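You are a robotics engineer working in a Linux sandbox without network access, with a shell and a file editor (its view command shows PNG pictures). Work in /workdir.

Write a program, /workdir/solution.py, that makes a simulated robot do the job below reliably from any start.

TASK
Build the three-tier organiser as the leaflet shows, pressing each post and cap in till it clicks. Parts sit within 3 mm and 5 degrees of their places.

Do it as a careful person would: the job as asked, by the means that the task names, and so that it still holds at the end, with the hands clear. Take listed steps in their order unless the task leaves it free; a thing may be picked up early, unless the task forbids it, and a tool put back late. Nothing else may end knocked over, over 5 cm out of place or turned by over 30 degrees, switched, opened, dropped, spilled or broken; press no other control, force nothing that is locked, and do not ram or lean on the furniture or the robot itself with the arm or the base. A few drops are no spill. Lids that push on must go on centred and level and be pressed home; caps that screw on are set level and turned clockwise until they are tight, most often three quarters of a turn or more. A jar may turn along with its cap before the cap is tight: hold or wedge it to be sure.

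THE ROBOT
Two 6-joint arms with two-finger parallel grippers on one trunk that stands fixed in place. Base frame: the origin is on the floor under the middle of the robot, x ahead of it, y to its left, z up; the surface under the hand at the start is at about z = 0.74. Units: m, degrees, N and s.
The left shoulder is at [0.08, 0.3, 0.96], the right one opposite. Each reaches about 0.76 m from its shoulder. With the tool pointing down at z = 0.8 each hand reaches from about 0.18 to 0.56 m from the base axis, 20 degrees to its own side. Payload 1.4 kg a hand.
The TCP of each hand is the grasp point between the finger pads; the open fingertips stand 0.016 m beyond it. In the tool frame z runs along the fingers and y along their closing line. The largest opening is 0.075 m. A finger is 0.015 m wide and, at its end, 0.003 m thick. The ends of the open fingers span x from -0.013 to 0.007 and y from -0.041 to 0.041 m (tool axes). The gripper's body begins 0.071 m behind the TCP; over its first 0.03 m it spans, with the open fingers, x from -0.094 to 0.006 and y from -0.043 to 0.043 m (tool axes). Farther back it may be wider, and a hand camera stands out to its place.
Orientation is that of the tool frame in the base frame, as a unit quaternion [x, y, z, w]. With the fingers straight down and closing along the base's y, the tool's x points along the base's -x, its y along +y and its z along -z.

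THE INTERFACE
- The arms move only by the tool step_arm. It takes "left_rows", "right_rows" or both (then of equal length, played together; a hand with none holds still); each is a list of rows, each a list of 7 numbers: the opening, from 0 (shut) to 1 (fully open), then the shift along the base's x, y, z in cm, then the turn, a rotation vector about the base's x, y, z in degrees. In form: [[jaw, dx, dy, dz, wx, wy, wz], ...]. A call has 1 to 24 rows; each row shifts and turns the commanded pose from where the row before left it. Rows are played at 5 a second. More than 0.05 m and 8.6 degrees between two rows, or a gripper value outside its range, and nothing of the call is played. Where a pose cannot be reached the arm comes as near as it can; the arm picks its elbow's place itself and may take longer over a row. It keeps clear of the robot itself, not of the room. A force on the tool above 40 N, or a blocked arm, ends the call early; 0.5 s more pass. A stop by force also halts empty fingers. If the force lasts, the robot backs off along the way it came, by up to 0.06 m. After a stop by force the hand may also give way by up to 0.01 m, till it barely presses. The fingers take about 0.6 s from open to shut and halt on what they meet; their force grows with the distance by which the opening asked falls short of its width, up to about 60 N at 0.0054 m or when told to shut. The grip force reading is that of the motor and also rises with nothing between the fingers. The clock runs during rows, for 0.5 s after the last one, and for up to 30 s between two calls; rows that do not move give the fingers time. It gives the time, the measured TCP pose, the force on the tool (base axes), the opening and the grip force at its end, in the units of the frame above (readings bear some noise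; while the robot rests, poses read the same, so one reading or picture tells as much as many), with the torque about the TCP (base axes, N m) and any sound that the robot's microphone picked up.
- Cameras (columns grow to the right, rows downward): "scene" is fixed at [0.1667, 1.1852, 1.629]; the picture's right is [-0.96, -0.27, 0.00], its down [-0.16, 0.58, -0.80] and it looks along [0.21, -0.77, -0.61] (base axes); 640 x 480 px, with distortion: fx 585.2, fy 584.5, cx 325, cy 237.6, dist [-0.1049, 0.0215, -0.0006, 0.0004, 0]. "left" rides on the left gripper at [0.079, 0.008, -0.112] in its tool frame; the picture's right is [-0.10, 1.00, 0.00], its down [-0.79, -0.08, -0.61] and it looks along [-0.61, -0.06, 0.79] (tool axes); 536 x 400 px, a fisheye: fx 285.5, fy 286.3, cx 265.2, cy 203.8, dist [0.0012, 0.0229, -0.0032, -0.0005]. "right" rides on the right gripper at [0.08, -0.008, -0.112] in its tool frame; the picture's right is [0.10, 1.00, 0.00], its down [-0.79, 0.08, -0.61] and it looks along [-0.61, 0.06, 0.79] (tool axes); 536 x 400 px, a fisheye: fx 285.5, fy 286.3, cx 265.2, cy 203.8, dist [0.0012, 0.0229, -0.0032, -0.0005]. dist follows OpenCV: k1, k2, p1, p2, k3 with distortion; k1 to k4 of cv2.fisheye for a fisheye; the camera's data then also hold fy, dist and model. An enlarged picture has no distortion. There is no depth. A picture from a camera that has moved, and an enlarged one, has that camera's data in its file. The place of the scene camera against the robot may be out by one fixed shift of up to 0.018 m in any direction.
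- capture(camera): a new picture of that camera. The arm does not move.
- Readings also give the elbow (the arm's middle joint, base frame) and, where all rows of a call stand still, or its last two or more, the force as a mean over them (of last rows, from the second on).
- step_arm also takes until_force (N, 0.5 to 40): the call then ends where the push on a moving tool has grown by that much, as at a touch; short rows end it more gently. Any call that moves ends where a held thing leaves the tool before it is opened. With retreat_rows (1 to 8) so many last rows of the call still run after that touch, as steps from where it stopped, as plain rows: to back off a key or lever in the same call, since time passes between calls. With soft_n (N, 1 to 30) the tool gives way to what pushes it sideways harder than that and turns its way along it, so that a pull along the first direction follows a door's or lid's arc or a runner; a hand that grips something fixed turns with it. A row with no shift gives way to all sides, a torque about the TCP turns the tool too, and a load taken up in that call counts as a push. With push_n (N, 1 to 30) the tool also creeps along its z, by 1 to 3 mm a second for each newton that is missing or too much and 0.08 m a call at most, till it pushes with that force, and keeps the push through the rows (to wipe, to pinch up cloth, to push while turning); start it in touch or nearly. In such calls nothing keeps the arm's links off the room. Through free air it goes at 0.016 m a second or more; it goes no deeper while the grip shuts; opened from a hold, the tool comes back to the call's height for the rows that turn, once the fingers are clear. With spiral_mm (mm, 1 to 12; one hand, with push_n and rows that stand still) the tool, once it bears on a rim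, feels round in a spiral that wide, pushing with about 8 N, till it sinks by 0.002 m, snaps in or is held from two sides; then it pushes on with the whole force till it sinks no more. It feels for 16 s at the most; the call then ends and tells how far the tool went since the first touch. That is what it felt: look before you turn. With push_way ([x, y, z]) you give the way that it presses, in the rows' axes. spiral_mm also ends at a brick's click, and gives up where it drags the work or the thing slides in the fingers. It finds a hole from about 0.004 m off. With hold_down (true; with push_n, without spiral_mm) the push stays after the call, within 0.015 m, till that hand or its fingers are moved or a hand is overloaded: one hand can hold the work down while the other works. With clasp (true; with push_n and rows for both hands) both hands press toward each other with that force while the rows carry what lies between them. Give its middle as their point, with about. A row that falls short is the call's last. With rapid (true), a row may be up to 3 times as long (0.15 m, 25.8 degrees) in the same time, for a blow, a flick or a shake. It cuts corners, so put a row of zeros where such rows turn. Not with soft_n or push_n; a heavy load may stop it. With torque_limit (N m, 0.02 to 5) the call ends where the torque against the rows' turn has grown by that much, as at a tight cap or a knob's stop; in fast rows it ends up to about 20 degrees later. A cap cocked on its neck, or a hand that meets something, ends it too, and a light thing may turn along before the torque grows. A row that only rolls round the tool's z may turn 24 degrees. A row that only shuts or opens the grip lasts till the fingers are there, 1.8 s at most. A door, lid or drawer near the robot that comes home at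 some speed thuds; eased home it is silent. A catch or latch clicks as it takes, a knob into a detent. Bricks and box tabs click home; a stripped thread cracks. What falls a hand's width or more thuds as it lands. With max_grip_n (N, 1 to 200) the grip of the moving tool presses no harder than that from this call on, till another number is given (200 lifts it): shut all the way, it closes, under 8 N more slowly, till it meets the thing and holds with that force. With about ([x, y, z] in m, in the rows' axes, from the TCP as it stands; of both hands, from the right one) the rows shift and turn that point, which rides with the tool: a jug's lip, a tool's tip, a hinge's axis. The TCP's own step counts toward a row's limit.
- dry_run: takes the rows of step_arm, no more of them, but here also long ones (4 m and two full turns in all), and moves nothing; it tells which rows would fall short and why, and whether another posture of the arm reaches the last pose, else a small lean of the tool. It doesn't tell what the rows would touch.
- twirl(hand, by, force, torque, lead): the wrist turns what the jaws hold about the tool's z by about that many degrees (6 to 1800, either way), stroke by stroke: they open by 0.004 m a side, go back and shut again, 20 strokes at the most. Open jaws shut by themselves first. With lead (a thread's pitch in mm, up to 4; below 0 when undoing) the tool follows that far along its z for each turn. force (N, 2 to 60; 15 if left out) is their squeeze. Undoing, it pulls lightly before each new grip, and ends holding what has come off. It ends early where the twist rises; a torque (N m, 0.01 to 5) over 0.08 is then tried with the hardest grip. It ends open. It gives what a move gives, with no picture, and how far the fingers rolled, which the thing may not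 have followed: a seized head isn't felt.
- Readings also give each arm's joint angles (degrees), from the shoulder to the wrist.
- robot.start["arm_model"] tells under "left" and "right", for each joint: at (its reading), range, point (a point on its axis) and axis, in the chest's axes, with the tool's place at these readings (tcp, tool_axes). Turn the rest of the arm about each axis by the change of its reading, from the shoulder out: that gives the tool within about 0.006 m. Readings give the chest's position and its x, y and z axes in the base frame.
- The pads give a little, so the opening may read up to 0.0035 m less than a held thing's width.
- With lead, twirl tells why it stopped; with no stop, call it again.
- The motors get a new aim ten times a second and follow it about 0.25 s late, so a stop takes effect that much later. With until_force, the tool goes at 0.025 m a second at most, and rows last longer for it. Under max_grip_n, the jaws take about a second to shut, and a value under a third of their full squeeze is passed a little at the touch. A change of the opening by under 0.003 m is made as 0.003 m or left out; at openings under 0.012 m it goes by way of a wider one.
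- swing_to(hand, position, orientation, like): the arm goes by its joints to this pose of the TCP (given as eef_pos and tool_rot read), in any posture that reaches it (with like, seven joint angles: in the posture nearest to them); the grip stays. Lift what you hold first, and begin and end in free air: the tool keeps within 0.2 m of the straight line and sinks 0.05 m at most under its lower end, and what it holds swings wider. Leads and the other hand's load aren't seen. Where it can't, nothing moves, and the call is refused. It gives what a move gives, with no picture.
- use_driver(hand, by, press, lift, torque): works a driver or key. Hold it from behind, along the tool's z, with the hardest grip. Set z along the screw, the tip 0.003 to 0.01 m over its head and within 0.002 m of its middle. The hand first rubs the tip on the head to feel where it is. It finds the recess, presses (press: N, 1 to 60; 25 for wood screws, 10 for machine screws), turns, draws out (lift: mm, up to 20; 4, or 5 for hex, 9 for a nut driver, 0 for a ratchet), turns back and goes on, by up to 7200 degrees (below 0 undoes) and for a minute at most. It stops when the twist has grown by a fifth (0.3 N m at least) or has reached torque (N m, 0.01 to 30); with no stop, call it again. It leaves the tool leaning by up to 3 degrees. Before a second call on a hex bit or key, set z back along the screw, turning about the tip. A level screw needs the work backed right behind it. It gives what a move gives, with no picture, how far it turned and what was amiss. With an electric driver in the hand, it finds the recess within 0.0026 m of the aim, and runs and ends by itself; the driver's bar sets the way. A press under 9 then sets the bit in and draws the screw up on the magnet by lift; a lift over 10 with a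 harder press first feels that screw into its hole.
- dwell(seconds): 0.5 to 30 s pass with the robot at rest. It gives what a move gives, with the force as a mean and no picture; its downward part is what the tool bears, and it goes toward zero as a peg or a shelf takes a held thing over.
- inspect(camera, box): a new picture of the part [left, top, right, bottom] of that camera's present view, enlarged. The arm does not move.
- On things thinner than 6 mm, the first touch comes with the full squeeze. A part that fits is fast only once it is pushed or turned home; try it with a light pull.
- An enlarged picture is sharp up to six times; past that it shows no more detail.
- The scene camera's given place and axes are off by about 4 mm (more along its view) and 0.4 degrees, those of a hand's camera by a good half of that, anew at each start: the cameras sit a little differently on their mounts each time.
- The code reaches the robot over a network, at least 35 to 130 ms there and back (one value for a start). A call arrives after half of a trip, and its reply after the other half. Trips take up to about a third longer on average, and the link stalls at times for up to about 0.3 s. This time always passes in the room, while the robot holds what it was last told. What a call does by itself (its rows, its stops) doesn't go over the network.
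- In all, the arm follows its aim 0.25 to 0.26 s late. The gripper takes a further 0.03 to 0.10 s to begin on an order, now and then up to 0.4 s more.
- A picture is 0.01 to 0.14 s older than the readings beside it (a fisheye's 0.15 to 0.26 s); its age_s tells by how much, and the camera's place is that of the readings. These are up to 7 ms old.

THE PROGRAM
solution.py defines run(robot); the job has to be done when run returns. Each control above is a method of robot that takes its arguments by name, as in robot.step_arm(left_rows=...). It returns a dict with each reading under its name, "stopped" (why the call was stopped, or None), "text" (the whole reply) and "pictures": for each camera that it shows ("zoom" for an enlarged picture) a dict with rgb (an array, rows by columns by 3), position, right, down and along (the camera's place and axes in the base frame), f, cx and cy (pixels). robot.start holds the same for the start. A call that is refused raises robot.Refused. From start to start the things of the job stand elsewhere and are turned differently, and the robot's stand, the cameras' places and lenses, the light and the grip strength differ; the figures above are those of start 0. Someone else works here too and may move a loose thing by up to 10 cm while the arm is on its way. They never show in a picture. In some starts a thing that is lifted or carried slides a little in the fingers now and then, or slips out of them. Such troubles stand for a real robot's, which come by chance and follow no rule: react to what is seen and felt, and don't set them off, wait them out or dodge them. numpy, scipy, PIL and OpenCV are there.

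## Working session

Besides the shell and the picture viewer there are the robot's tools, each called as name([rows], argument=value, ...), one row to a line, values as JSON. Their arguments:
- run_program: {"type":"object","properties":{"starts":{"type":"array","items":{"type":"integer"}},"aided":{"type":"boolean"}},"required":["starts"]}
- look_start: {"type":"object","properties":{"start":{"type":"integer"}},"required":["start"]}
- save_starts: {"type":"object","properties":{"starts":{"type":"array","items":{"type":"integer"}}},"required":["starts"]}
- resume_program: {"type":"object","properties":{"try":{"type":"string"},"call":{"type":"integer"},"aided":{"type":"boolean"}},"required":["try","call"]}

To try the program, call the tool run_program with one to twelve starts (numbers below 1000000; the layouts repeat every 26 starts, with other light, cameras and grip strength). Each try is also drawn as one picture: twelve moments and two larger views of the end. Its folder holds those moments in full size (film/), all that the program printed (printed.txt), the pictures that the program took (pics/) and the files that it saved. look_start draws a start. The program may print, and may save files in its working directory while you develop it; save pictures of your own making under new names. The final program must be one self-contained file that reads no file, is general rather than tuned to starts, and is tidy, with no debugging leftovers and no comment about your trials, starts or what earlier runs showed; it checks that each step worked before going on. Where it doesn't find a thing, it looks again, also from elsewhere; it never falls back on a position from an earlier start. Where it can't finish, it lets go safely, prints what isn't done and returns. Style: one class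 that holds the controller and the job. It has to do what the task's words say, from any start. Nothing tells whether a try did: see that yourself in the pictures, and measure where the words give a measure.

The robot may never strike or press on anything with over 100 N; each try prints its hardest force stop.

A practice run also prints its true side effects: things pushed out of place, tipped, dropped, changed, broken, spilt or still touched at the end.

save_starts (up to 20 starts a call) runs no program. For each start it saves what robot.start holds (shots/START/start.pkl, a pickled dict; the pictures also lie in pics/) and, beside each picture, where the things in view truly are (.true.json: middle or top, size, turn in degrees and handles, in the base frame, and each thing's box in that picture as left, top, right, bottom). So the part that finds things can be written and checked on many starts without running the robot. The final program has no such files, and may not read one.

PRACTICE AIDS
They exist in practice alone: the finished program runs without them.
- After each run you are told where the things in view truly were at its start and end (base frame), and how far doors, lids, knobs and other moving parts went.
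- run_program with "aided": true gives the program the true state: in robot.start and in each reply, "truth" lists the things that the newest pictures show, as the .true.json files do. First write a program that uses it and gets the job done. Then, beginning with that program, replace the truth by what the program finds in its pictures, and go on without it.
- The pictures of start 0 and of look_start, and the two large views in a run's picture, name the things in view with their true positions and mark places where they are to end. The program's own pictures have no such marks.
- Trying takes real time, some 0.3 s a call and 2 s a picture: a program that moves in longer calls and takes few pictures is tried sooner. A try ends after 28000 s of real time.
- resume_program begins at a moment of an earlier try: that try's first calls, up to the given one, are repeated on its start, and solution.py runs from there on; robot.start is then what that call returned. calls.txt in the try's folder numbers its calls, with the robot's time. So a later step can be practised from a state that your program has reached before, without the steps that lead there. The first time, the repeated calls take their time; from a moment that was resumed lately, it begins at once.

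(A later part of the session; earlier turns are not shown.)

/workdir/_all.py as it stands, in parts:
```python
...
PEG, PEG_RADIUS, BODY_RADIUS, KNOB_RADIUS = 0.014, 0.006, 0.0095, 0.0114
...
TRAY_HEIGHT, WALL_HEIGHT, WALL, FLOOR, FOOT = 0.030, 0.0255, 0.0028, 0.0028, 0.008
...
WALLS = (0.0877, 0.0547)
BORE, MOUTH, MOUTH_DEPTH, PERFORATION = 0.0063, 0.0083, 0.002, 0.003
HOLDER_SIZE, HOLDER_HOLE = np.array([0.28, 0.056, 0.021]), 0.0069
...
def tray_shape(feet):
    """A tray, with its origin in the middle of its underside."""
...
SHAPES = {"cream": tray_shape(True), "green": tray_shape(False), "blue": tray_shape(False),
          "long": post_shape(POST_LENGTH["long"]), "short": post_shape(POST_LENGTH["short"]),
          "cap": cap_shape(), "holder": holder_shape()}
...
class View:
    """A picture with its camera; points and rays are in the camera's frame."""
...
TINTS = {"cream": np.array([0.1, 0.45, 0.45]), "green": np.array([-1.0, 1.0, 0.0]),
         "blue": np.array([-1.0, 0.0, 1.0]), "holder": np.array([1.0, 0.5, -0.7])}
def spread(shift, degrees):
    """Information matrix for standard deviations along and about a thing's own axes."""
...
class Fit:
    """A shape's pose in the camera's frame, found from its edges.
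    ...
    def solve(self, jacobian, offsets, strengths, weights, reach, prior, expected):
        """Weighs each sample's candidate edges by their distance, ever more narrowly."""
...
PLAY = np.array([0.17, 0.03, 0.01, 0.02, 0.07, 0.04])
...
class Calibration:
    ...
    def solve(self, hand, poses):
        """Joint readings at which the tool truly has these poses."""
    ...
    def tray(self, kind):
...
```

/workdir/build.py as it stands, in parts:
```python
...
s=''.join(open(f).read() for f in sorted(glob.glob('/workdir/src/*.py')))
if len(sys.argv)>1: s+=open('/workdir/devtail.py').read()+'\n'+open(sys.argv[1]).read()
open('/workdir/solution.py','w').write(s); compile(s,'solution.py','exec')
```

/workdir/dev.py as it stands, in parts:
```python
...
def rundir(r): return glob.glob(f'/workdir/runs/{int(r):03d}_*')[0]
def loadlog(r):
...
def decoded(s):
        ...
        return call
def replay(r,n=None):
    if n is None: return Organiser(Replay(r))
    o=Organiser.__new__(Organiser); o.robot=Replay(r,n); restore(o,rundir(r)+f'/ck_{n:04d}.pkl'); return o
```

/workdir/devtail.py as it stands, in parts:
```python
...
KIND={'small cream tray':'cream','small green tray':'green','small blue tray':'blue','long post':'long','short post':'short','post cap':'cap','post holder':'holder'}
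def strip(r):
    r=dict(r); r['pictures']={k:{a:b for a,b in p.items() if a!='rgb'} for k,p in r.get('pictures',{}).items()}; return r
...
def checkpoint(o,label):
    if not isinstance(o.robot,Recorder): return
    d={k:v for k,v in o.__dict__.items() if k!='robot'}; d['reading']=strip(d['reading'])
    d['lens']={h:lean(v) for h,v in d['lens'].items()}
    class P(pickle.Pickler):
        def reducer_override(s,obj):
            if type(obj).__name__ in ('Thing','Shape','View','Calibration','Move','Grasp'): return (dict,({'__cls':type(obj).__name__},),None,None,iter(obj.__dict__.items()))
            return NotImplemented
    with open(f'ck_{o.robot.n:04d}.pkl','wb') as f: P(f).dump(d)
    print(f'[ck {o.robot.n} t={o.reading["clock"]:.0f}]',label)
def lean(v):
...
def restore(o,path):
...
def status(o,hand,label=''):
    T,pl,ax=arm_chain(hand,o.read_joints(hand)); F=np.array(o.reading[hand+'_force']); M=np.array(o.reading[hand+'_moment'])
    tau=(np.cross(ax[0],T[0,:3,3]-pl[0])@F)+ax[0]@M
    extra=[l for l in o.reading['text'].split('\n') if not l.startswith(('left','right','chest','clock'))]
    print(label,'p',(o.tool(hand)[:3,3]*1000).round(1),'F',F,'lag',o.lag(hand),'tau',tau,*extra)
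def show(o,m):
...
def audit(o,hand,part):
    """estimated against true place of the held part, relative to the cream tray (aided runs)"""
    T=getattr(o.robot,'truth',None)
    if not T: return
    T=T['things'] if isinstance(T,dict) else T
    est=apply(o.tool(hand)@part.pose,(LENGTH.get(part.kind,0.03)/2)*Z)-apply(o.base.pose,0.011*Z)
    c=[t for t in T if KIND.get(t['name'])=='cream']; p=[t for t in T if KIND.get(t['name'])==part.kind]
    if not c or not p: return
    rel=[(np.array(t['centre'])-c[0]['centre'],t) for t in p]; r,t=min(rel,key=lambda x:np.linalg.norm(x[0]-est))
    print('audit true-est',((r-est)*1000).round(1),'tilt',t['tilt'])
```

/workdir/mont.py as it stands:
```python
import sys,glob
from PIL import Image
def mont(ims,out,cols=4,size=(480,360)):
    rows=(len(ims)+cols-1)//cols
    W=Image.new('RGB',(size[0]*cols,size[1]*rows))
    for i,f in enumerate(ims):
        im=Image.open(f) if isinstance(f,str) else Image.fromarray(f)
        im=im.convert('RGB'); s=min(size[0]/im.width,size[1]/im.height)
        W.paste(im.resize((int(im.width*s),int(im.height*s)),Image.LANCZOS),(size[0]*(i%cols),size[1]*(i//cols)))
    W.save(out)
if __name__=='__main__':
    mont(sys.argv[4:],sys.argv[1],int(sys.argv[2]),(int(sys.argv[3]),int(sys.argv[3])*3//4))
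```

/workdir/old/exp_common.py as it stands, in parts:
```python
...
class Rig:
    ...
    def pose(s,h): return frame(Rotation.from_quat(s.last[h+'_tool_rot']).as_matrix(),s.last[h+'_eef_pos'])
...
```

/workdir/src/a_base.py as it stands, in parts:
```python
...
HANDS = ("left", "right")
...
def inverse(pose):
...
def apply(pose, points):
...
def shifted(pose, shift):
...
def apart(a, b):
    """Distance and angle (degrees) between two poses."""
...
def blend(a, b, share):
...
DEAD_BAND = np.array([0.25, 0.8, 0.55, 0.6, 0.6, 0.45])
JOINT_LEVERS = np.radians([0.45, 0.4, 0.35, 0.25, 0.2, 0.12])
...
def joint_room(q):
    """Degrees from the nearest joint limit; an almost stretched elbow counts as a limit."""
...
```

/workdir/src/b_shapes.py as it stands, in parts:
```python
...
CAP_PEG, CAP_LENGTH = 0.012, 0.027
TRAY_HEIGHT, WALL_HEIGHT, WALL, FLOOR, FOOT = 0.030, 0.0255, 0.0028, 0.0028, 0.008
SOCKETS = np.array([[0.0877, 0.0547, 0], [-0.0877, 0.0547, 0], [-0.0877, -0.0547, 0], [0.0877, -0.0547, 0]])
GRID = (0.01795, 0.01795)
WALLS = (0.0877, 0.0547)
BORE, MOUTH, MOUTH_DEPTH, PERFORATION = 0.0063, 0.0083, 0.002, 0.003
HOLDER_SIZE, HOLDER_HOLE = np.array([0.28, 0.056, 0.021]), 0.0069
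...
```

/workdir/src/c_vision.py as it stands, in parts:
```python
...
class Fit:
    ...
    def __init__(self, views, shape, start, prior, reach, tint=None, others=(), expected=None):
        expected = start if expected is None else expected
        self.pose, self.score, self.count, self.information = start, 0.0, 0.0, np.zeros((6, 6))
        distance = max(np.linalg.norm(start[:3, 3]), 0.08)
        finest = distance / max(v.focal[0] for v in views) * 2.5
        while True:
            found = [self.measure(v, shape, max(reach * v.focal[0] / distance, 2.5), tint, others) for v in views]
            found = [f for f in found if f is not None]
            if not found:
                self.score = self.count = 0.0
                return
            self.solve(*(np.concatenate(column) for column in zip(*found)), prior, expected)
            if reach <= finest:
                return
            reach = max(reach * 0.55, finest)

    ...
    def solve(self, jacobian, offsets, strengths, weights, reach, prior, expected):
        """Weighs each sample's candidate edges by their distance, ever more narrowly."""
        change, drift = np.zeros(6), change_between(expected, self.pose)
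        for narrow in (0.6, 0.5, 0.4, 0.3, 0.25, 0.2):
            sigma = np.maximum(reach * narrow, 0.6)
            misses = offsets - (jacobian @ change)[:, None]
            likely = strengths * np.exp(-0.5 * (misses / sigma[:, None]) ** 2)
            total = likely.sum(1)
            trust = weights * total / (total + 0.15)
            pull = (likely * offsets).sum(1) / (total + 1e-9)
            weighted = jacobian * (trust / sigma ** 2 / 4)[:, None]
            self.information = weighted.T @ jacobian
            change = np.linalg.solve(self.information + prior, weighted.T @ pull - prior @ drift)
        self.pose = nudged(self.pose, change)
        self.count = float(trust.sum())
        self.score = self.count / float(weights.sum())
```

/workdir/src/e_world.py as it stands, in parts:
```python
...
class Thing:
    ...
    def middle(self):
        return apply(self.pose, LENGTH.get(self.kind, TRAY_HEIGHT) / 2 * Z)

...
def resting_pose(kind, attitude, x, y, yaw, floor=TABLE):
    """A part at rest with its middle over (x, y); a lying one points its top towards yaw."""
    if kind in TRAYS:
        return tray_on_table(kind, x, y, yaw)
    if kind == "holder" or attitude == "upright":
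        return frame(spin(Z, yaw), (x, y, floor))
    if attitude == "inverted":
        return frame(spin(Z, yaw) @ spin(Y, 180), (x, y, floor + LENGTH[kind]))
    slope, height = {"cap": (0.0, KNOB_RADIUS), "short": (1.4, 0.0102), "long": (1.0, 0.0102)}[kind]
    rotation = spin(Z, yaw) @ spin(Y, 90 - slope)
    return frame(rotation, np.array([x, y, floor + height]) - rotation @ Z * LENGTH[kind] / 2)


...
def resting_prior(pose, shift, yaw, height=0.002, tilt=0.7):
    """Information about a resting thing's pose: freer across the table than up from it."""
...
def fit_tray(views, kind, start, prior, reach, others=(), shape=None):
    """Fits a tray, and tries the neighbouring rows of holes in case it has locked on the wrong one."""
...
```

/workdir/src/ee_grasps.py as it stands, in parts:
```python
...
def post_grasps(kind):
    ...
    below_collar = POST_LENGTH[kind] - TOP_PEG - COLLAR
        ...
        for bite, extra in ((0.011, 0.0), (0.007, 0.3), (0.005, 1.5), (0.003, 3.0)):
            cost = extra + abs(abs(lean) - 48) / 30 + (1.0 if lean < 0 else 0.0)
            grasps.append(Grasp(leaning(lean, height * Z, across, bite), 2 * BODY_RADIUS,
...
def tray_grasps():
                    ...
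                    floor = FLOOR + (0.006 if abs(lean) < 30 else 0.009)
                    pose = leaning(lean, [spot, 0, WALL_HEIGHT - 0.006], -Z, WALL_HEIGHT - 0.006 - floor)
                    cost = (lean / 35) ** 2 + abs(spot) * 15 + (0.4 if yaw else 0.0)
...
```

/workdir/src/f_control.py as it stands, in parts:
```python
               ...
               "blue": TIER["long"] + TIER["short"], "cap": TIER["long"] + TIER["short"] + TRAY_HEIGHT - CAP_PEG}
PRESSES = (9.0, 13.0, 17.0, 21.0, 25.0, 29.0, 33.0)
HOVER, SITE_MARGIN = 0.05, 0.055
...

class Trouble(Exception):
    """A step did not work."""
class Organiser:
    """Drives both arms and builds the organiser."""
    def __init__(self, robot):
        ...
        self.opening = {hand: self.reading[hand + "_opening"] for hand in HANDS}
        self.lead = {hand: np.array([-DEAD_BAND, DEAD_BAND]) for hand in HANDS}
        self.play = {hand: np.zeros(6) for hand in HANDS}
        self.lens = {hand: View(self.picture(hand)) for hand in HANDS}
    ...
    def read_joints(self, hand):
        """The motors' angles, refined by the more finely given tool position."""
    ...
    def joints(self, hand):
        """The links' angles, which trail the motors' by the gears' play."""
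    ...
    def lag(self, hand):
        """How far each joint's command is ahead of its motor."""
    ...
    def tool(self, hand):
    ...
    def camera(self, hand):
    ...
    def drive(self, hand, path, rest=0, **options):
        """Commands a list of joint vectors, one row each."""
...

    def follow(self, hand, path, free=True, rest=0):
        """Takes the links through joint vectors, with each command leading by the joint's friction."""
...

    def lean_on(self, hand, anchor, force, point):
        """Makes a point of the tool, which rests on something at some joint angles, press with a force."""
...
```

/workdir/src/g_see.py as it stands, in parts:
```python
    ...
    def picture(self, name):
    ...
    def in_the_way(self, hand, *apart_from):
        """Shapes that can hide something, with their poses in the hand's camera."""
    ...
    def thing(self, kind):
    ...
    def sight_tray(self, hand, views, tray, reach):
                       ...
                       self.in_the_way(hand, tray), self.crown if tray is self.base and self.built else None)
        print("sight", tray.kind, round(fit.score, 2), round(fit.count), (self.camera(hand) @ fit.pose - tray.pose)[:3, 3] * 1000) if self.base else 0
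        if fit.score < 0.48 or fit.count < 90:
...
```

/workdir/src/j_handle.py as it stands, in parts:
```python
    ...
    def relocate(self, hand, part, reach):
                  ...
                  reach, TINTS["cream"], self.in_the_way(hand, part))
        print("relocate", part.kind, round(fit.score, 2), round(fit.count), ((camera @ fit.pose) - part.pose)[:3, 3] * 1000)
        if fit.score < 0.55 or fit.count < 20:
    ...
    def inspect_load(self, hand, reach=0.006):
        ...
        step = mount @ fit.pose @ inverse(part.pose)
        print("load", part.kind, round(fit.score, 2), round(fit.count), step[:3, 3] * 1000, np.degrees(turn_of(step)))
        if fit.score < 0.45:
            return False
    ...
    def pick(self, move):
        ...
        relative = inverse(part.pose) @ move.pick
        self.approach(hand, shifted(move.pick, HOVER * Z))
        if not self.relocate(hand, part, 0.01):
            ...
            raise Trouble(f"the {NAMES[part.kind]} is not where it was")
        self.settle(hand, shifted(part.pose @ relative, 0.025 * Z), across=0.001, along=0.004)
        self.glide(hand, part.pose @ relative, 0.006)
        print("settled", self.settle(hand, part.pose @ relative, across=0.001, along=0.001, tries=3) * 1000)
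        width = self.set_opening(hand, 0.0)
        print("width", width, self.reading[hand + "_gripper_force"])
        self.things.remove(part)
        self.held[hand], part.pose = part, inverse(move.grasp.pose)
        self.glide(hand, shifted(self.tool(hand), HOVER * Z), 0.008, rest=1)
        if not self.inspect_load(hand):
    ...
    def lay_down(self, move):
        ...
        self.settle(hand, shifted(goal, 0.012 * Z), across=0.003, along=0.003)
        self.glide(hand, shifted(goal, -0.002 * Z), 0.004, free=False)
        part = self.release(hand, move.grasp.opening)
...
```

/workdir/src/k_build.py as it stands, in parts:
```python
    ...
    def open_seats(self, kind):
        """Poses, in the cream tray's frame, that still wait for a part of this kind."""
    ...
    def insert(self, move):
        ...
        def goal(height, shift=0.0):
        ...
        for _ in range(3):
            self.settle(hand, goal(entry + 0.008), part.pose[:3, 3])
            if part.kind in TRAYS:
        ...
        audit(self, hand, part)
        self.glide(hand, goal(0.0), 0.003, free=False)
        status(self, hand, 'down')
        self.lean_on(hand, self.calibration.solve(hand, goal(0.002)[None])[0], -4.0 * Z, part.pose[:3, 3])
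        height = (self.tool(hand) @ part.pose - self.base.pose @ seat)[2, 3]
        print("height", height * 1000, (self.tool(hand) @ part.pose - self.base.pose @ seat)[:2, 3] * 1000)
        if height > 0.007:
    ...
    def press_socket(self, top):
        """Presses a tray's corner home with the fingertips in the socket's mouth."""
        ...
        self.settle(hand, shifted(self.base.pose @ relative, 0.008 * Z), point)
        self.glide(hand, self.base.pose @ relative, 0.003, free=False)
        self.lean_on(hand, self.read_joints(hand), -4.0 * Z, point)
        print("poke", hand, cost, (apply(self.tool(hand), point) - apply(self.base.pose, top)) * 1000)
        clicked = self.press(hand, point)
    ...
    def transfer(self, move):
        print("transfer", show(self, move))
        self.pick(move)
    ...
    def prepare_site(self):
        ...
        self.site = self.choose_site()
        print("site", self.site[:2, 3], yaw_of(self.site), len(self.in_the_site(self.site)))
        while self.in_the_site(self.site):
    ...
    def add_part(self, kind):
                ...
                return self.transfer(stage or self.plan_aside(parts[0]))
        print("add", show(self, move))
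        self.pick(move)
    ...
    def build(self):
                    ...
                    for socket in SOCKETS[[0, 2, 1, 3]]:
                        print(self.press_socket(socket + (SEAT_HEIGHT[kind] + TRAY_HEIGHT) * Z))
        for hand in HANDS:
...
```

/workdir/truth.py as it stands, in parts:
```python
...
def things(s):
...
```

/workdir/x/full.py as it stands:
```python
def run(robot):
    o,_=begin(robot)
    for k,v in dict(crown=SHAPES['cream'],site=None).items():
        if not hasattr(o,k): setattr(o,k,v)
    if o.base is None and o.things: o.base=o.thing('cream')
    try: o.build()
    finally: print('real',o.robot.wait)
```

View /workdir/pics/a.png

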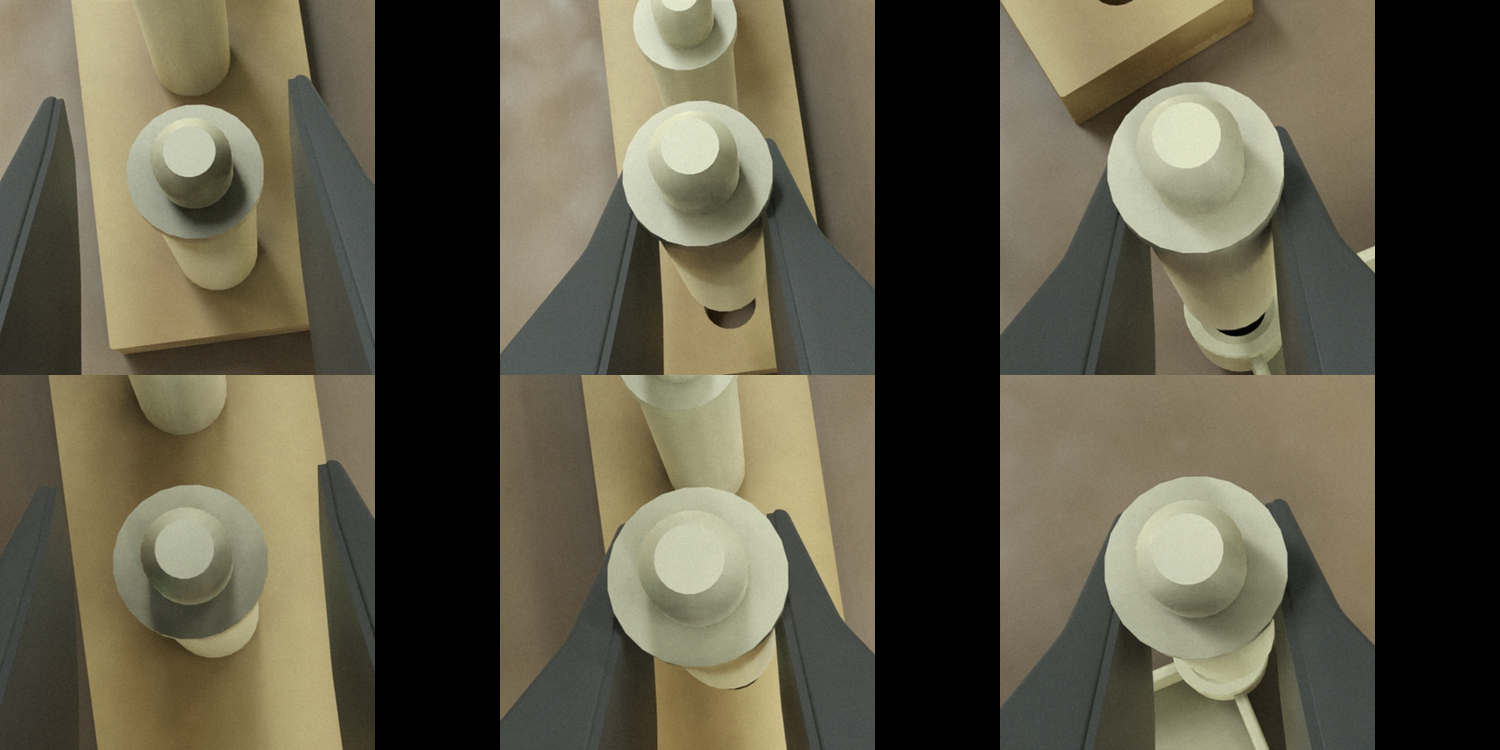

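```bash
cd /workdir; python3 - <<'EOF'
p='/workdir/src/c_vision.py'; s=open(p).read()
s=s.replace("finest = distance / max(v.focal[0] for v in views) * 2.5","finest = max(distance / max(v.focal[0] for v in views) * 2.5, 0.0007)")
s=s.replace("        while True:\n            found","        reach = max(reach, finest)\n        while True:\n            found")
s=s.replace("sigma = np.maximum(reach * narrow, 0.6)","sigma = reach * narrow").replace("(0.6, 0.5, 0.4, 0.3, 0.25, 0.2)","(0.6, 0.5, 0.4, 0.3, 0.25, 0.24)")
open(p,'w').write(s)
p='/workdir/src/ee_grasps.py'; s=open(p).read()
s=s.replace('abs(abs(lean) - 48) / 30','((abs(lean) - 52) / 15) ** 2 * (0.03 if abs(lean) > 70 else 1.0)')
s=s.replace('cost = extra + ((abs(lean) - 52) / 15) ** 2 * (0.03 if abs(lean) > 70 else 1.0)','cost = extra + min(((abs(lean) - 52) / 15) ** 2, 1.3)')
open(p,'w').write(s)
p='/workdir/src/j_handle.py'; s=open(p).read()
s=s.replace("        if fit.score < 0.45:","        if fit.score < 0.35:")
s=s.replace('''        print("relocate", part.kind, round(fit.score, 2), round(fit.count), ((camera @ fit.pose) - part.pose)[:3, 3] * 1000)''','''        note("relocate", part.kind, round(fit.score, 2), round(fit.count), ((camera @ fit.pose) - part.pose)[:3, 3] * 1000)''')
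s=s.replace('print("load"','note("load"').replace('print("settled"','note("settled"').replace('print("width"','note("width"')
open(p,'w').write(s)
p='/workdir/src/g_see.py'; s=open(p).read()
s=s.replace('print("sight"','note("sight"')
open(p,'w').write(s)
p='/workdir/src/k_build.py'; s=open(p).read()
s=s.replace('print("height"','note("height"').replace('print("poke"','note("poke"').replace('print("add"','note("add"').replace('print("transfer"','note("transfer"').replace('print("site"','note("site"').replace("print(self.press_socket(","note(self.press_socket(")
open(p,'w').write(s)
p='/workdir/devtail.py'; s=open(p).read()
s=s.replace("def strip(r):","def note(*a):\n    with open('notes.txt','a') as f: print(*a,file=f)\ndef strip(r):")
s=s.replace("print(f'[ck","note(f'[ck").replace("    print(label,'p'","    note(label,'p'").replace("print('audit","note('audit").replace(",'lag',o.lag(hand),'tau',tau,",",")
open(p,'w').write(s)
EOF
echo /workdir/runs/012_start0/ck_0183.pkl > resume.txt; python3 build.py x/full.py
```

```text
(no output)
```

resume_program(try="012_start0", call=183, aided=true)

```text
start 0: the program crashed; ended at 348 s after 67 calls; force stops 0; side effects: rk long1 is still touched; picture: runs/013_start0/film.png
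truly, at the start (base frame, m): small cream tray middle [0.497, 0.05, 0.759], turned 158.0 degrees; small green tray middle [0.535, 0.417, 0.755], turned 152.0 degrees; small blue tray middle [0.47, -0.404, 0.755], turned 102.0 degrees; long post middle [0.35, 0.343, 0.8], turned -95.0 degrees; long post middle [0.345, 0.296, 0.8], turned -95.0 degrees; long post middle [0.341, 0.248, 0.8], turned -95.0 degrees; long post middle [0.336, 0.2, 0.8], turned -95.0 degrees; short post middle [0.305, 0.056, 0.75], turned -153.0 degrees; short post middle [0.271, -0.247, 0.75], turned -72.0 degrees; short post middle [0.589, -0.145, 0.75], turned 130.0 degrees; short post middle [0.601, -0.213, 0.75], turned -145.0 degrees; post cap middle [0.257, 0.312, 0.753], turned 23.0 degrees; post cap middle [0.358, 0.52, 0.753], turned 9.0 degrees; post cap middle [0.441, -0.09, 0.753], turned 114.0 degrees; post cap middle [0.253, -0.353, 0.753], turned 129.0 degrees; post holder middle [0.348, 0.319, 0.75], turned -95.0 degrees
truly, at the end (base frame, m): small cream tray middle [0.338, 0.014, 0.759], turned 76.0 degrees; small green tray middle [0.535, 0.417, 0.755], turned 152.0 degrees; small blue tray middle [0.47, -0.404, 0.755], turned 102.0 degrees; long post middle [0.412, 0.086, 0.817], turned 43.0 degrees; long post middle [0.267, -0.052, 0.842], turned -136.0 degrees; long post middle [0.339, 0.248, 0.8], turned -96.0 degrees; long post middle [0.306, 0.113, 0.817], turned -118.0 degrees; short post middle [0.483, 0.248, 0.75], turned -51.0 degrees; short post middle [0.271, -0.247, 0.75], turned -72.0 degrees; short post middle [0.589, -0.145, 0.75], turned 130.0 degrees; short post middle [0.601, -0.213, 0.75], turned -145.0 degrees; post cap middle [0.257, 0.312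, 0.753], turned 23.0 degrees; post cap middle [0.358, 0.52, 0.753], turned 9.0 degrees; post cap middle [0.441, -0.09, 0.753], turned 114.0 degrees; post cap middle [0.253, -0.353, 0.753], turned 129.0 degrees; post holder middle [0.33, -0.27, 0.75], turned -90.0 degrees
real 83.46697187423706
Traceback (most recent call last):
  File "solution.py", line 1901, in run
    try: o.build()
         ~~~~~~~^^
  File "solution.py", line 1798, in build
    self.add_part(kind)
    ~~~~~~~~~~~~~^^^^^^
  File "solution.py", line 1784, in add_part
    self.insert(move)
    ~~~~~~~~~~~^^^^^^
  File "solution.py", line 1722, in insert
    raise Trouble(f"the {NAMES[part.kind]} did not enter its seat")
<run_path>.Trouble: the long post did not enter its seat
```

```bash
cd /workdir; grep -v -E "^(relocate|sight|load|settled|width|down|9.0|13.0)" runs/013_start0/notes.txt | cut -c1-150 | head -90; tail -8 runs/013_start0/notes.txt
```

```text
[ck 183 t=250] long
add long left cost 1.0 beta 48 pick [-35.  47. 100.  67.  51.  44.] place [ 52.  49.  87.  57. 136. -75.]
audit true-est [ 0.4 -0.1  2.2] tilt 0
height -1.2950537811131646 [-1.94  1.02]
17.0 p [409.6  81.  837.3] F [-0.1  2.  18.7] heard: snap
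[ck 224 t=310] long
add long left cost 1.1 beta 48 pick [-26.  46. 102.  66.  51.  44.] place [38. 50. 86. 59. 41. 71.]
audit true-est [-0.1 -0.4  3.3] tilt 0
height 7.328598046260626 [-4.94 -1.05]
load long 0.63 76 [ 0.16  0.17 -1.8 ] [ 0.12 -0.12  0.19]
load long 0.63 77 [ 0.05  0.01 -0.12] [-0.02 -0.02 -0.02]
sight cream 0.7 94 [-0.15  1.61  2.13]
sight cream 0.73 82 [-0.03 -0.25  1.66]
load long 0.65 79 [-0.03 -0.02  0.1 ] [-0.01  0.01 -0.01]
audit true-est [-0.1 -0.4  3.3] tilt 0
down p [267.4 -54.2 853. ] F [-1.6  2.   5.5]
height 7.328598046260626 [-4.94 -1.05]
```

```bash
cd /workdir; ls runs/013_start0/film; ls runs/013_start0/pics | tail -24 | grep png | tr '\n' ' '; tail -12 runs/013_start0/calls.txt | tr '\n' ';'
```

```text
00_136s.png
01_144s.png
02_162s.png
03_175s.png
04_195s.png
05_211s.png
06_235s.png
07_248s.png
08_284s.png
09_300s.png
10_338s.png
11_348s.png
239_left.png 246_left.png 247_zoom.png 253_left.png 254_zoom.png 269_zoom.png 271_zoom.png 279_zoom.png 283_zoom.png 284_left.png 288_left.png 289_zoom.png 239 337.7 s step_arm;240 339.5 s step_arm;241 339.6 s inspect;242 339.7 s capture;243 341.0 s step_arm;244 341.8 s step_arm;245 342.6 s step_arm;246 342.6 s capture;247 342.8 s inspect;248 345.2 s step_arm;249 346.4 s step_arm;250 348.4 s step_arm;
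```

View /workdir/runs/013_start0/film.png

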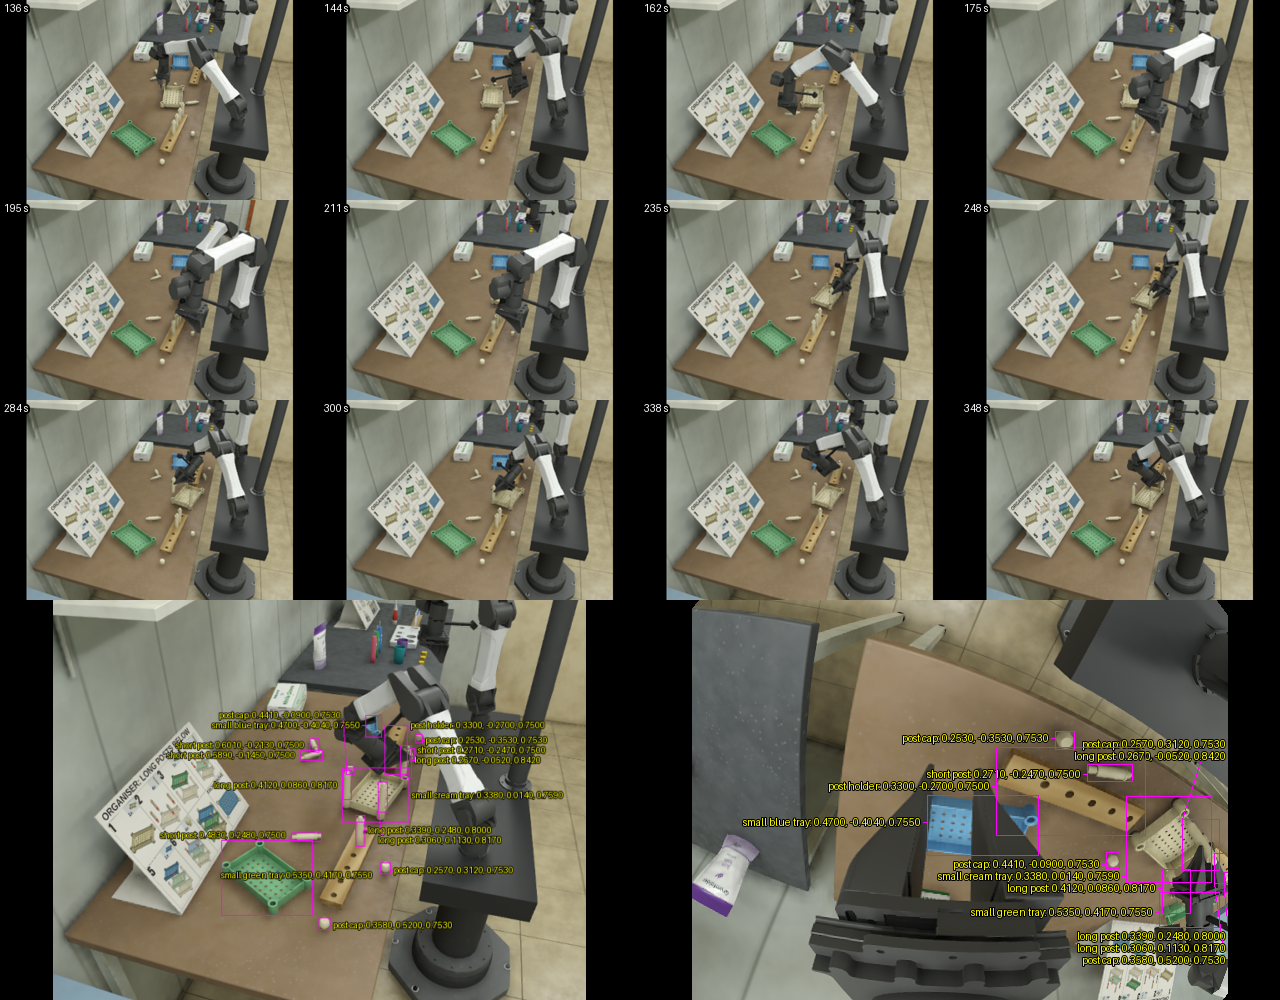

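```bash
cd /workdir; cat > t6.py <<'EOF'
from dev import *
r,ck,a=map(int,sys.argv[1:4])
o=replay(r,ck); note=lambda *a:None
old=Organiser.send
def send(s,hand,rows,**k):
    old(s,hand,rows,**k)
    if s.robot.n>=a and s.held[hand]:
        p=inverse(s.base.pose)@s.tool(hand)@s.held[hand].pose; k=s.held[hand].kind
        seat=min(s.open_seats(k),key=lambda t:apart(t,p)[0])
        T=[t for t in s.reading.get('truth',[]) if KIND.get(t['name'])==k]
        print(s.robot.n,len(rows),'tip',s.base.pose[:3,:3]@(p-seat)[:3,3]*1000,'tilt',(s.tool(hand)@s.held[hand].pose)[:2,2]*57,'lag',s.lag(hand),s.reading[hand+'_force'])
Organiser.send=send
try: o.build()
except (Ended,Trouble) as e: print('ended',e)
print(o.lead)
EOF
python3 t6.py 13 224 237
```

```text
237 9 tip [ 81.32 355.04  30.73] tilt [0.2  0.05] lag [ 0.53 -0.95 -0.19  0.06  0.32  0.74] [-0.6, 0.8, -1.4]
240 30 tip [-1.41  2.07 41.14] tilt [0.15 0.11] lag [ 0.6   1.35 -1.63  0.1  -0.46  0.52] [-3.1, 1.3, 0.5]
243 3 tip [-3.87  2.93 19.04] tilt [ 0.98 -0.21] lag [-0.21  1.23 -0.39 -0.35 -0.52  0.03] [-0.4, 0.8, 0.6]
244 1 tip [-0.92  0.61 22.21] tilt [0.5  0.34] lag [-0.16 -0.49 -1.65  0.21 -0.37  0.15] [2.7, -1.1, -1.2]
245 1 tip [ 0.41 -0.41 22.94] tilt [0.17 0.58] lag [ 0.48  1.46 -1.9   0.5   0.51 -0.  ] [-3.0, 2.4, 1.0]Traceback (most recent call last):
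  File "/workdir/t6.py", line 13, in <module>
    try: o.build()
         ~~~~~~~^^
  File "/workdir/_all.py", line 1798, in build
    self.add_part(kind)
    ~~~~~~~~~~~~~^^^^^^
  File "/workdir/_all.py", line 1784, in add_part
    self.insert(move)
    ~~~~~~~~~~~^^^^^^
  File "/workdir/_all.py", line 1714, in insert
    audit(self, hand, part)
    ~~~~~^^^^^^^^^^^^^^^^^^
  File "/workdir/_all.py", line 1891, in audit
    c=[t for t in T if KIND.get(t['name'])=='cream']; p=[t for t in T if KIND.get(t['name'])==part.kind]
                  ^
TypeError: 'function' object is not iterable
```

```bash
cd /workdir; sed -i "s/T=getattr(o.robot,'truth',None)/T=o.robot.__dict__.get('truth')/" devtail.py; sed -i 's/^def replay(r,n=None):/def note(*a): pass\ndef replay(r,n=None):/' dev.py; python3 t6.py 13 224 243;  python3 t6.py 13 183 199 | head -12; python3 t6.py 12 150 160 | head -12
```

```text
243 3 tip [-3.87  2.93 19.04] tilt [ 0.98 -0.21] lag [-0.21  1.23 -0.39 -0.35 -0.52  0.03] [-0.4, 0.8, 0.6]
244 1 tip [-0.92  0.61 22.21] tilt [0.5  0.34] lag [-0.16 -0.49 -1.65  0.21 -0.37  0.15] [2.7, -1.1, -1.2]
245 1 tip [ 0.41 -0.41 22.94] tilt [0.17 0.58] lag [ 0.48  1.46 -1.9   0.5   0.51 -0.  ] [-3.0, 2.4, 1.0]
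248 9 tip [-5.75 -1.27  8.64] tilt [1.83 0.83] lag [ 0.35  2.18 -0.06 -1.68  1.99  0.39] [-1.6, 2.0, 5.5]
249 3 tip [-4.94 -1.05  7.33] tilt [1.57 0.69] lag [-0.06  2.04  0.17 -2.29  5.17 -0.23] [0.7, 0.3, 6.4]
250 7 tip [ 7.32 10.53 20.85] tilt [-2.29 -3.13] lag [-0.21 -1.29 -0.38  0.25  0.66 -0.09] [-0.4, 0.4, -2.7]
ended the long post did not enter its seat
{'left': array([[-0.2 , -1.03, -0.66, -0.34, -0.41, -0.07],
       [ 0.45,  1.17,  0.16,  0.29,  0.57,  0.28]]), 'right': array([[-0.05, -0.84, -0.89, -0.63, -0.38, -0.05],
       [ 0.43,  0.68,  0.27,  0.85,  0.19,  0.87]])}
201 3 tip [-0.29 -1.82 23.3 ] tilt [0.24 0.1 ] lag [-0.3   1.    0.05 -0.63 -0.28 -0.36] [-0.2, -0.7, 0.8]
202 1 tip [-2.06  1.37 21.66] tilt [ 0.14 -0.28] lag [-0.43  0.89 -0.   -0.08  0.48 -0.24] [-1.6, 1.7, 0.6]
203 1 tip [ 0.65 -0.49 22.15] tilt [ 0.16 -0.09] lag [-0.34 -0.95 -0.26 -0.68  0.48 -0.26] [0.2, -2.4, -2.3]
204 1 tip [ 1.49 -0.47 23.59] tilt [-0.34  0.18] lag [-0.3  -0.78  0.1  -0.55  0.25 -0.01] [2.4, -5.7, -2.2]
205 1 tip [-1.39  2.73 21.22] tilt [ 0.27 -0.47] lag [ 0.3   1.03 -0.56  0.4  -0.49 -0.3 ] [0.9, -2.4, 0.4]
206 1 tip [-1.47  2.66 21.  ] tilt [ 0.36 -0.6 ] lag [ 0.3   0.98 -0.94  0.24 -0.65 -0.41] [-1.2, 3.6, 0.4]
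209 1 tip [-0.94 -0.59 21.29] tilt [0.48 0.1 ] lag [-0.34 -0.91 -0.85  0.12 -0.47 -0.44] [-1.4, 2.3, -1.4]
210 1 tip [ 0.55 -1.19 23.26] tilt [0.2  0.21] lag [-0.37 -0.89  0.44 -0.94  0.51 -0.44] [0.8, -3.0, -1.6]
211 1 tip [-0.31  0.56 21.87] tilt [0.32 0.05] lag [-0.35 -0.83  0.26 -0.84  0.52 -0.41] [0.4, -3.8, -1.7]
212 1 tip [ 1.06  0.8  23.06] tilt [ 0.31 -0.04] lag [-0.19  1.02 -0.69  0.07  0.43 -0.16] [-3.9, 4.4, -0.4]
213 1 tip [ 0.11 -0.06 20.7 ] tilt [0.32 0.18] lag [ 0.32  0.93  0.08 -0.48 -0.34  0.17] [0.1, 0.1, 1.4]
216 9 tip [-1.34  1.19 -0.17] tilt [ 0.37 -0.2 ] lag [ 0.23  0.78  0.2  -1.11 -0.58 -0.2 ] [-0.2, -1.3, 2.1]
164 9 tip [28.57 89.08 33.35] tilt [-0.2  -0.12] lag [-0.22 -1.21 -0.67  0.79  0.13 -0.37] [-0.1, -0.4, -1.9]
166 8 tip [-1.67  1.96 41.3 ] tilt [0.31 0.19] lag [ 0.3  -0.85 -0.37 -0.42  0.68 -0.42] [0.7, -0.1, -1.3]
169 3 tip [ 0.88 -0.05 22.66] tilt [-0.28 -0.17] lag [ 0.29  0.63  0.15 -0.53  0.41 -0.35] [0.0, 1.1, 2.5]
170 1 tip [-0.9   0.73 20.57] tilt [-0.03 -0.06] lag [ 0.28  0.51 -0.03 -0.38 -0.28  0.06] [-0.3, 0.0, 0.2]
171 1 tip [-0.55  0.49 21.14] tilt [ 0.08 -0.21] lag [ 0.25 -1.06 -0.58  0.74  0.5  -0.24] [0.7, -0.2, -3.2]
172 1 tip [ 0.37  0.36 21.78] tilt [-0.26 -0.22] lag [ 0.19 -1.12 -0.73  0.9   0.25  0.12] [1.1, 0.0, -1.3]
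175 8 tip [ 0.28 -0.22 -0.12] tilt [-0.16 -0.48] lag [ 0.2   0.3   0.47 -0.82 -0.56  0.06] [0.2, 0.9, 1.9]
176 3 tip [-1.34 -0.8  -2.02] tilt [ 0.14 -0.05] lag [-0.    0.51  0.43 -3.03 -2.77 -0.14] [0.5, -0.9, 5.1]
177 5 tip [-1.65 -2.12 -4.  ] tilt [0.14 0.37] lag [-0.15  1.96  0.69 -6.99 -6.14 -0.13] [-1.3, 2.0, 10.2]
178 3 tip [-2.19 -2.45 -4.72] tilt [0.19 0.47] lag [ -0.15   2.63   1.1  -10.11  -8.52  -0.32] [-0.3, 0.5, 13.3]
179 3 tip [-2.83 -2.5  -6.06] tilt [0.35 0.53] lag [ -0.02   3.23   1.33 -12.94 -10.93  -0.28] [-0.2, 2.2, 18.8]
180 9 tip [-1.47 -0.89 -3.41] tilt [ 0.02 -0.02] lag [ 0.05  0.73  0.08 -2.37 -2.54  0.06] [1.0, -1.1, 2.6]
```

```bash
cd /workdir; python3 -c "
from truth import *
print({(t['name'],tuple(t['size'])) for s in range(26) for t in things(s)})"
cat > t7.py <<'EOF'
from dev import *
S=[]
for r,ck in ((12,150),(13,183)):
    pass
o=replay(7)
log=loadlog(7)
old=Organiser.sight_tray
import __main__
def st(s,hand,views,tray,reach):
    f=old(s,hand,views,tray,reach)
    if f and f.count>250: S.append([views[0],f.pose,tray.kind,s.in_the_way(hand,tray)[:1]])
    return f
Organiser.sight_tray=st
o=replay(12,108)
try: o.crown=SHAPES['cream']; o.base=o.thing('cream'); o.build()
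except BaseException as e: print('ended',repr(e))
print(len(S))
G=globals()
def make(P):
    G['SOCKETS']=np.array([[P['sx'],P['sy'],0],[-P['sx'],P['sy'],0],[-P['sx'],-P['sy'],0],[P['sx'],-P['sy'],0]])/1e3
    import dev
    d=dev.__dict__; d['SOCKETS']=G['SOCKETS']; d['WALLS']=(P['wx']/1e3,P['wy']/1e3); d['GRID']=(P['gx']/1e3,P['gy']/1e3)
    for k in ('WALL_HEIGHT','WALL','FLOOR','KNOB_RADIUS','BORE','MOUTH','PERFORATION','TRAY_HEIGHT'): d[k]=P[k]/1e3
    return tray_shape(True)
P=dict(sx=88,sy=55,wx=88,wy=55,gx=18,gy=18,WALL_HEIGHT=25.5,WALL=2.8,FLOOR=2.8,KNOB_RADIUS=11.4,BORE=6.3,MOUTH=8.3,PERFORATION=3,TRAY_HEIGHT=30)
def ev(P,upd=False):
    sh=make(P); t=[]
    for s in S:
        f=Fit([s[0]],sh,s[1],spread(0.004,3),0.001,TINTS['cream'],s[3]); t.append(f.score)
        if upd: s[1]=f.pose
    return np.mean(t)
for step in (0.3,0.15,0.1):
    for k in list(P)[1:]:
        st_=step/(3 if k[0]=='g' else 1)
        ev(P,True); ds=[-st_,0,st_]; sc=[ev({**P,k:P[k]+x}) for x in ds]; P[k]=round(P[k]+ds[int(np.argmax(sc))],2)
    print(P,max(sc))
EOF
cp runs/009_start0/ck_0108.pkl runs/012_start0/; python3 t7.py
```

```text
{('small cream tray', (0.197, 0.131, 0.038)), ('short post', (0.022, 0.022, 0.081)), ('post cap', (0.023, 0.023, 0.027)), ('small green tray', (0.197, 0.131, 0.03)), ('post holder', (0.28, 0.056, 0.021)), ('long post', (0.022, 0.022, 0.106)), ('small blue tray', (0.197, 0.131, 0.03))}
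ended Ended(115, 'step_arm')
0
{'sx': 88, 'sy': 54.7, 'wx': 87.7, 'wy': 54.7, 'gx': 17.9, 'gy': 17.9, 'WALL_HEIGHT': 25.2, 'WALL': 2.5, 'FLOOR': 2.5, 'KNOB_RADIUS': 11.1, 'BORE': 6.0, 'MOUTH': 8.0, 'PERFORATION': 2.7, 'TRAY_HEIGHT': 29.7} nan
{'sx': 88, 'sy': 54.55, 'wx': 87.55, 'wy': 54.55, 'gx': 17.85, 'gy': 17.85, 'WALL_HEIGHT': 25.05, 'WALL': 2.35, 'FLOOR': 2.35, 'KNOB_RADIUS': 10.95, 'BORE': 5.85, 'MOUTH': 7.85, 'PERFORATION': 2.55, 'TRAY_HEIGHT': 29.55} nan
{'sx': 88, 'sy': 54.45, 'wx': 87.45, 'wy': 54.45, 'gx': 17.82, 'gy': 17.82, 'WALL_HEIGHT': 24.95, 'WALL': 2.25, 'FLOOR': 2.25, 'KNOB_RADIUS': 10.85, 'BORE': 5.75, 'MOUTH': 7.75, 'PERFORATION': 2.45, 'TRAY_HEIGHT': 29.45} nan
numpy/_core/fromnumeric.py:3860: RuntimeWarning: Mean of empty slice.
  return _methods._mean(a, axis=axis, dtype=dtype,
numpy/_core/_methods.py:144: RuntimeWarning: invalid value encountered in scalar divide
  ret = ret.dtype.type(ret / rcount)
```

```bash
cd /workdir; cat >> dev.py <<'EOF'
def at(r,n,log=None,ck=None):
    """Organiser from the last checkpoint (or ck), with the readings of call n; returns it and that call's picture."""
    log=log or loadlog(r)
    cks=sorted(glob.glob(rundir(r)+'/ck_*.pkl')); early=[c for c in cks if int(c[-8:-4])<=n]
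    o=Organiser.__new__(Organiser); restore(o,ck or (early[-1] if early else cks[0])); o.robot=None
    for i in sorted(log):
        if i<=n: o.reading.update({k:v for k,v in log[i][2].items() if k!='pictures'})
    p=decoded(log[n][2])['pictures']
    return o,(View(list(p.values())[0]) if p else None)
EOF
python3 - <<'EOF'
s=open('/workdir/t7.py').read()
a=s.index('for r,ck in'); b=s.index('print(len(S))')
s=s[:a]+'''for r in (9,12):
    log=loadlog(r)
    for n,(name,kw,_) in log.items():
        if name=='capture':
            o,v=at(r,n,log); h=kw['camera']; best=None
            for ck in glob.glob(rundir(r)+'/ck_*.pkl')+['runs/007_start0/ck_0086.pkl']:
                p=at(r,n,log,ck)[0].thing('cream').pose
                f=fit_tray([v],'cream',inverse(o.camera(h))@p,resting_prior(p,0.015,6,0.004,1),0.008,o.in_the_way(h,*o.things))
                if f.score>0.7 and f.count>250: S.append([v,f.pose,'cream',o.in_the_way(h,*o.things)]); break
'''+s[b:]
s=s.replace('sx=88,sy=55,wx=88,wy=55,gx=18,gy=18','sx=87,sy=54.2,wx=87,wy=54.2,gx=17.8,gy=17.8')
open('/workdir/t7.py','w').write(s)
EOF
python3 t7.py
```

```text
8
{'sx': 87, 'sy': 54.2, 'wx': 87, 'wy': 54.5, 'gx': 17.8, 'gy': 17.8, 'WALL_HEIGHT': 25.5, 'WALL': 3.1, 'FLOOR': 2.8, 'KNOB_RADIUS': 11.4, 'BORE': 6.0, 'MOUTH': 8.0, 'PERFORATION': 2.7, 'TRAY_HEIGHT': 30.3} 0.7927855267421193
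{'sx': 87, 'sy': 54.35, 'wx': 87.15, 'wy': 54.65, 'gx': 17.85, 'gy': 17.8, 'WALL_HEIGHT': 25.65, 'WALL': 3.25, 'FLOOR': 2.8, 'KNOB_RADIUS': 11.4, 'BORE': 6.15, 'MOUTH': 7.85, 'PERFORATION': 2.55, 'TRAY_HEIGHT': 30.3} 0.7977580266527147
{'sx': 87, 'sy': 54.35, 'wx': 87.05, 'wy': 54.55, 'gx': 17.82, 'gy': 17.8, 'WALL_HEIGHT': 25.65, 'WALL': 3.25, 'FLOOR': 2.8, 'KNOB_RADIUS': 11.3, 'BORE': 6.15, 'MOUTH': 7.75, 'PERFORATION': 2.55, 'TRAY_HEIGHT': 30.3} 0.798652654636181
```

```bash
cd /workdir; python3 - <<'EOF'
p='/workdir/src/b_shapes.py'; s=open(p).read()
s=s.replace('0.0877','0.087').replace('0.0547','0.0544').replace('GRID = (0.01795, 0.01795)','GRID = (0.01781, 0.01781)')
s=s.replace('0.030, 0.0255, 0.0028, 0.0028, 0.008','0.030, 0.0255, 0.003, 0.0028, 0.008').replace('0.0063, 0.0083, 0.002, 0.003','0.0062, 0.008, 0.002, 0.0027').replace('0.0109','0.0108')
open(p,'w').write(s)
p='/workdir/src/f_control.py'; s=open(p).read()
s=s.replace("        self.lead = {hand: np.array([-DEAD_BAND, DEAD_BAND]) for hand in HANDS}\n","        self.friction = {hand: Friction() for hand in HANDS}\n")
a=s.index('    def follow('); b=s.index('    def lean_on(')
s=s[:a]+'''    def follow(self, hand, path, touching=False, rest=0):
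        """Takes the links through joint vectors, with each command leading by the joint's friction."""
        friction, motors = self.friction[hand], self.read_joints(hand)
        idle = np.clip(self.lag(hand), friction.low, friction.high) + self.play[hand]
        here, way, commands = self.joints(hand), np.zeros(6), []
        for q in np.reshape(path, (-1, 6)):
            moving = np.abs(q - here) > RESOLUTION
            here, way = np.where(moving, q, here), np.where(moving, np.sign(q - here), way)
            commands.append(here + np.select([way > 0, way < 0], [friction.high + PLAY, friction.low - PLAY], idle))
        self.drive(hand, commands, rest)
        if not touching:
            friction.learn(way, self.read_joints(hand) - motors, self.lag(hand))

    def line(self, hand, goal, step):
        """Joint vectors that take the tool straight to a goal."""
        start = self.tool(hand)
        distance, angle = apart(start, goal)
        count = int(max(distance / step, angle / 4.0)) + 1
        path = self.calibration.solve(hand, np.array([blend(start, goal, (i + 1) / count) for i in range(count)]))
        if joint_room(path).min() < -6:
            raise Trouble(f"the {hand} arm cannot follow that line")
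        return path

    def glide(self, hand, goal, step=0.008, touching=False):
        self.follow(hand, self.line(hand, goal, step), touching, rest=1)

    def creep(self, hand, goal, step):
        """Moves the tool in a straight line, correcting it after every step."""
        for q in self.line(hand, goal, step):
            self.follow(hand, q)

    def settle(self, hand, goal, point=(0.0, 0.0, 0.0), across=0.0006, along=0.0015, tries=8):
        """Corrects the tool until a point that rides with it is at its goal."""
        for _ in range(tries):
            tool = self.tool(hand)
            miss = apply(tool, point) - apply(goal, point)
            if np.linalg.norm(miss[:2]) < across and abs(miss[2]) < along and apart(tool, goal)[1] < 0.8:
                break
            self.glide(hand, goal)
        return apply(self.tool(hand), point) - apply(goal, point)

'''+s[b:]
s=s.replace('''class Trouble(''','''class Friction:
    """The range of leads (degrees) within which each joint of an arm stays at rest."""

    def __init__(self):
        self.width = 2 * DEAD_BAND
        self.low, self.high = -0.8 * DEAD_BAND, 0.8 * DEAD_BAND
        self.known = np.zeros((2, 6), bool)

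    def learn(self, way, moved, lag):
        """A joint that has moved shows one end of its range; the other is put too near until it is seen."""
        if np.abs(moved) @ JOINT_LEVERS > 0.05:
            self.known[:] = False
        slid = moved * way > 0.03
        up, down = way > 0, way < 0
        edge = lag + way * ~slid * 0.2 * DEAD_BAND
        self.known |= [down & slid, up & slid]
        self.high = np.where(up, edge, np.where(down & ~self.known[1], edge + 0.8 * self.width, self.high))
        self.low = np.where(down, edge, np.where(up & ~self.known[0], edge - 0.8 * self.width, self.low))
        self.low, self.high = np.minimum(self.low, lag), np.maximum(self.high, lag)
        self.width += 0.2 * (self.known.all(0) & slid) * (self.high - self.low - self.width)


class Trouble(''')
s=s.replace("PRESSES =","RESOLUTION = np.array([0.03, 0.04, 0.04, 0.08, 0.08, 0.15])\nPRESSES =",1)
open(p,'w').write(s)
p='/workdir/src/j_handle.py'; s=open(p).read()
s=s.replace('''        self.settle(hand, shifted(part.pose @ relative, 0.025 * Z), across=0.001, along=0.004)
        self.glide(hand, part.pose @ relative, 0.006)
        note("settled", self.settle(hand, part.pose @ relative, across=0.001, along=0.001, tries=3) * 1000)
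''','''        goal = part.pose @ relative
        self.settle(hand, shifted(goal, 0.026 * Z), across=0.0012, along=0.004)
        self.creep(hand, shifted(goal, 0.003 * Z), 0.008)
        self.glide(hand, goal, touching=True)
        note("settled", (self.tool(hand) - goal)[:3, 3] * 1000)
''')
s=s.replace("HOVER * Z), 0.008, rest=1)","HOVER * Z))").replace("0.004, free=False)","0.004, touching=True)")
open(p,'w').write(s)
p='/workdir/src/k_build.py'; s=open(p).read()
s=s.replace('''        self.glide(hand, goal(0.0), 0.003, free=False)
''','''        self.creep(hand, goal(entry + 0.002), 0.003)
        self.settle(hand, goal(entry + 0.0005), part.pose[:3, 3], across=0.0008, along=0.003, tries=3)
        note("entry", (self.tool(hand) @ part.pose - self.base.pose @ seat)[:3, 3] * 1000)
        self.glide(hand, goal(0.0), 0.003, touching=True)
''')
s=s.replace("self.glide(hand, self.base.pose @ relative, 0.003, free=False)","self.creep(hand, shifted(self.base.pose @ relative, 0.003 * Z), 0.003)\n        self.glide(hand, self.base.pose @ relative, 0.003, touching=True)")
s=s.replace("goal(entry + 0.008)","goal(entry + 0.01)")
open(p,'w').write(s)
p='/workdir/devtail.py'; s=open(p).read()
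s=s.replace("'Move','Grasp')","'Move','Grasp','Friction')")
open(p,'w').write(s)
EOF
python3 build.py x/full.py
```

```text
(no output)
```

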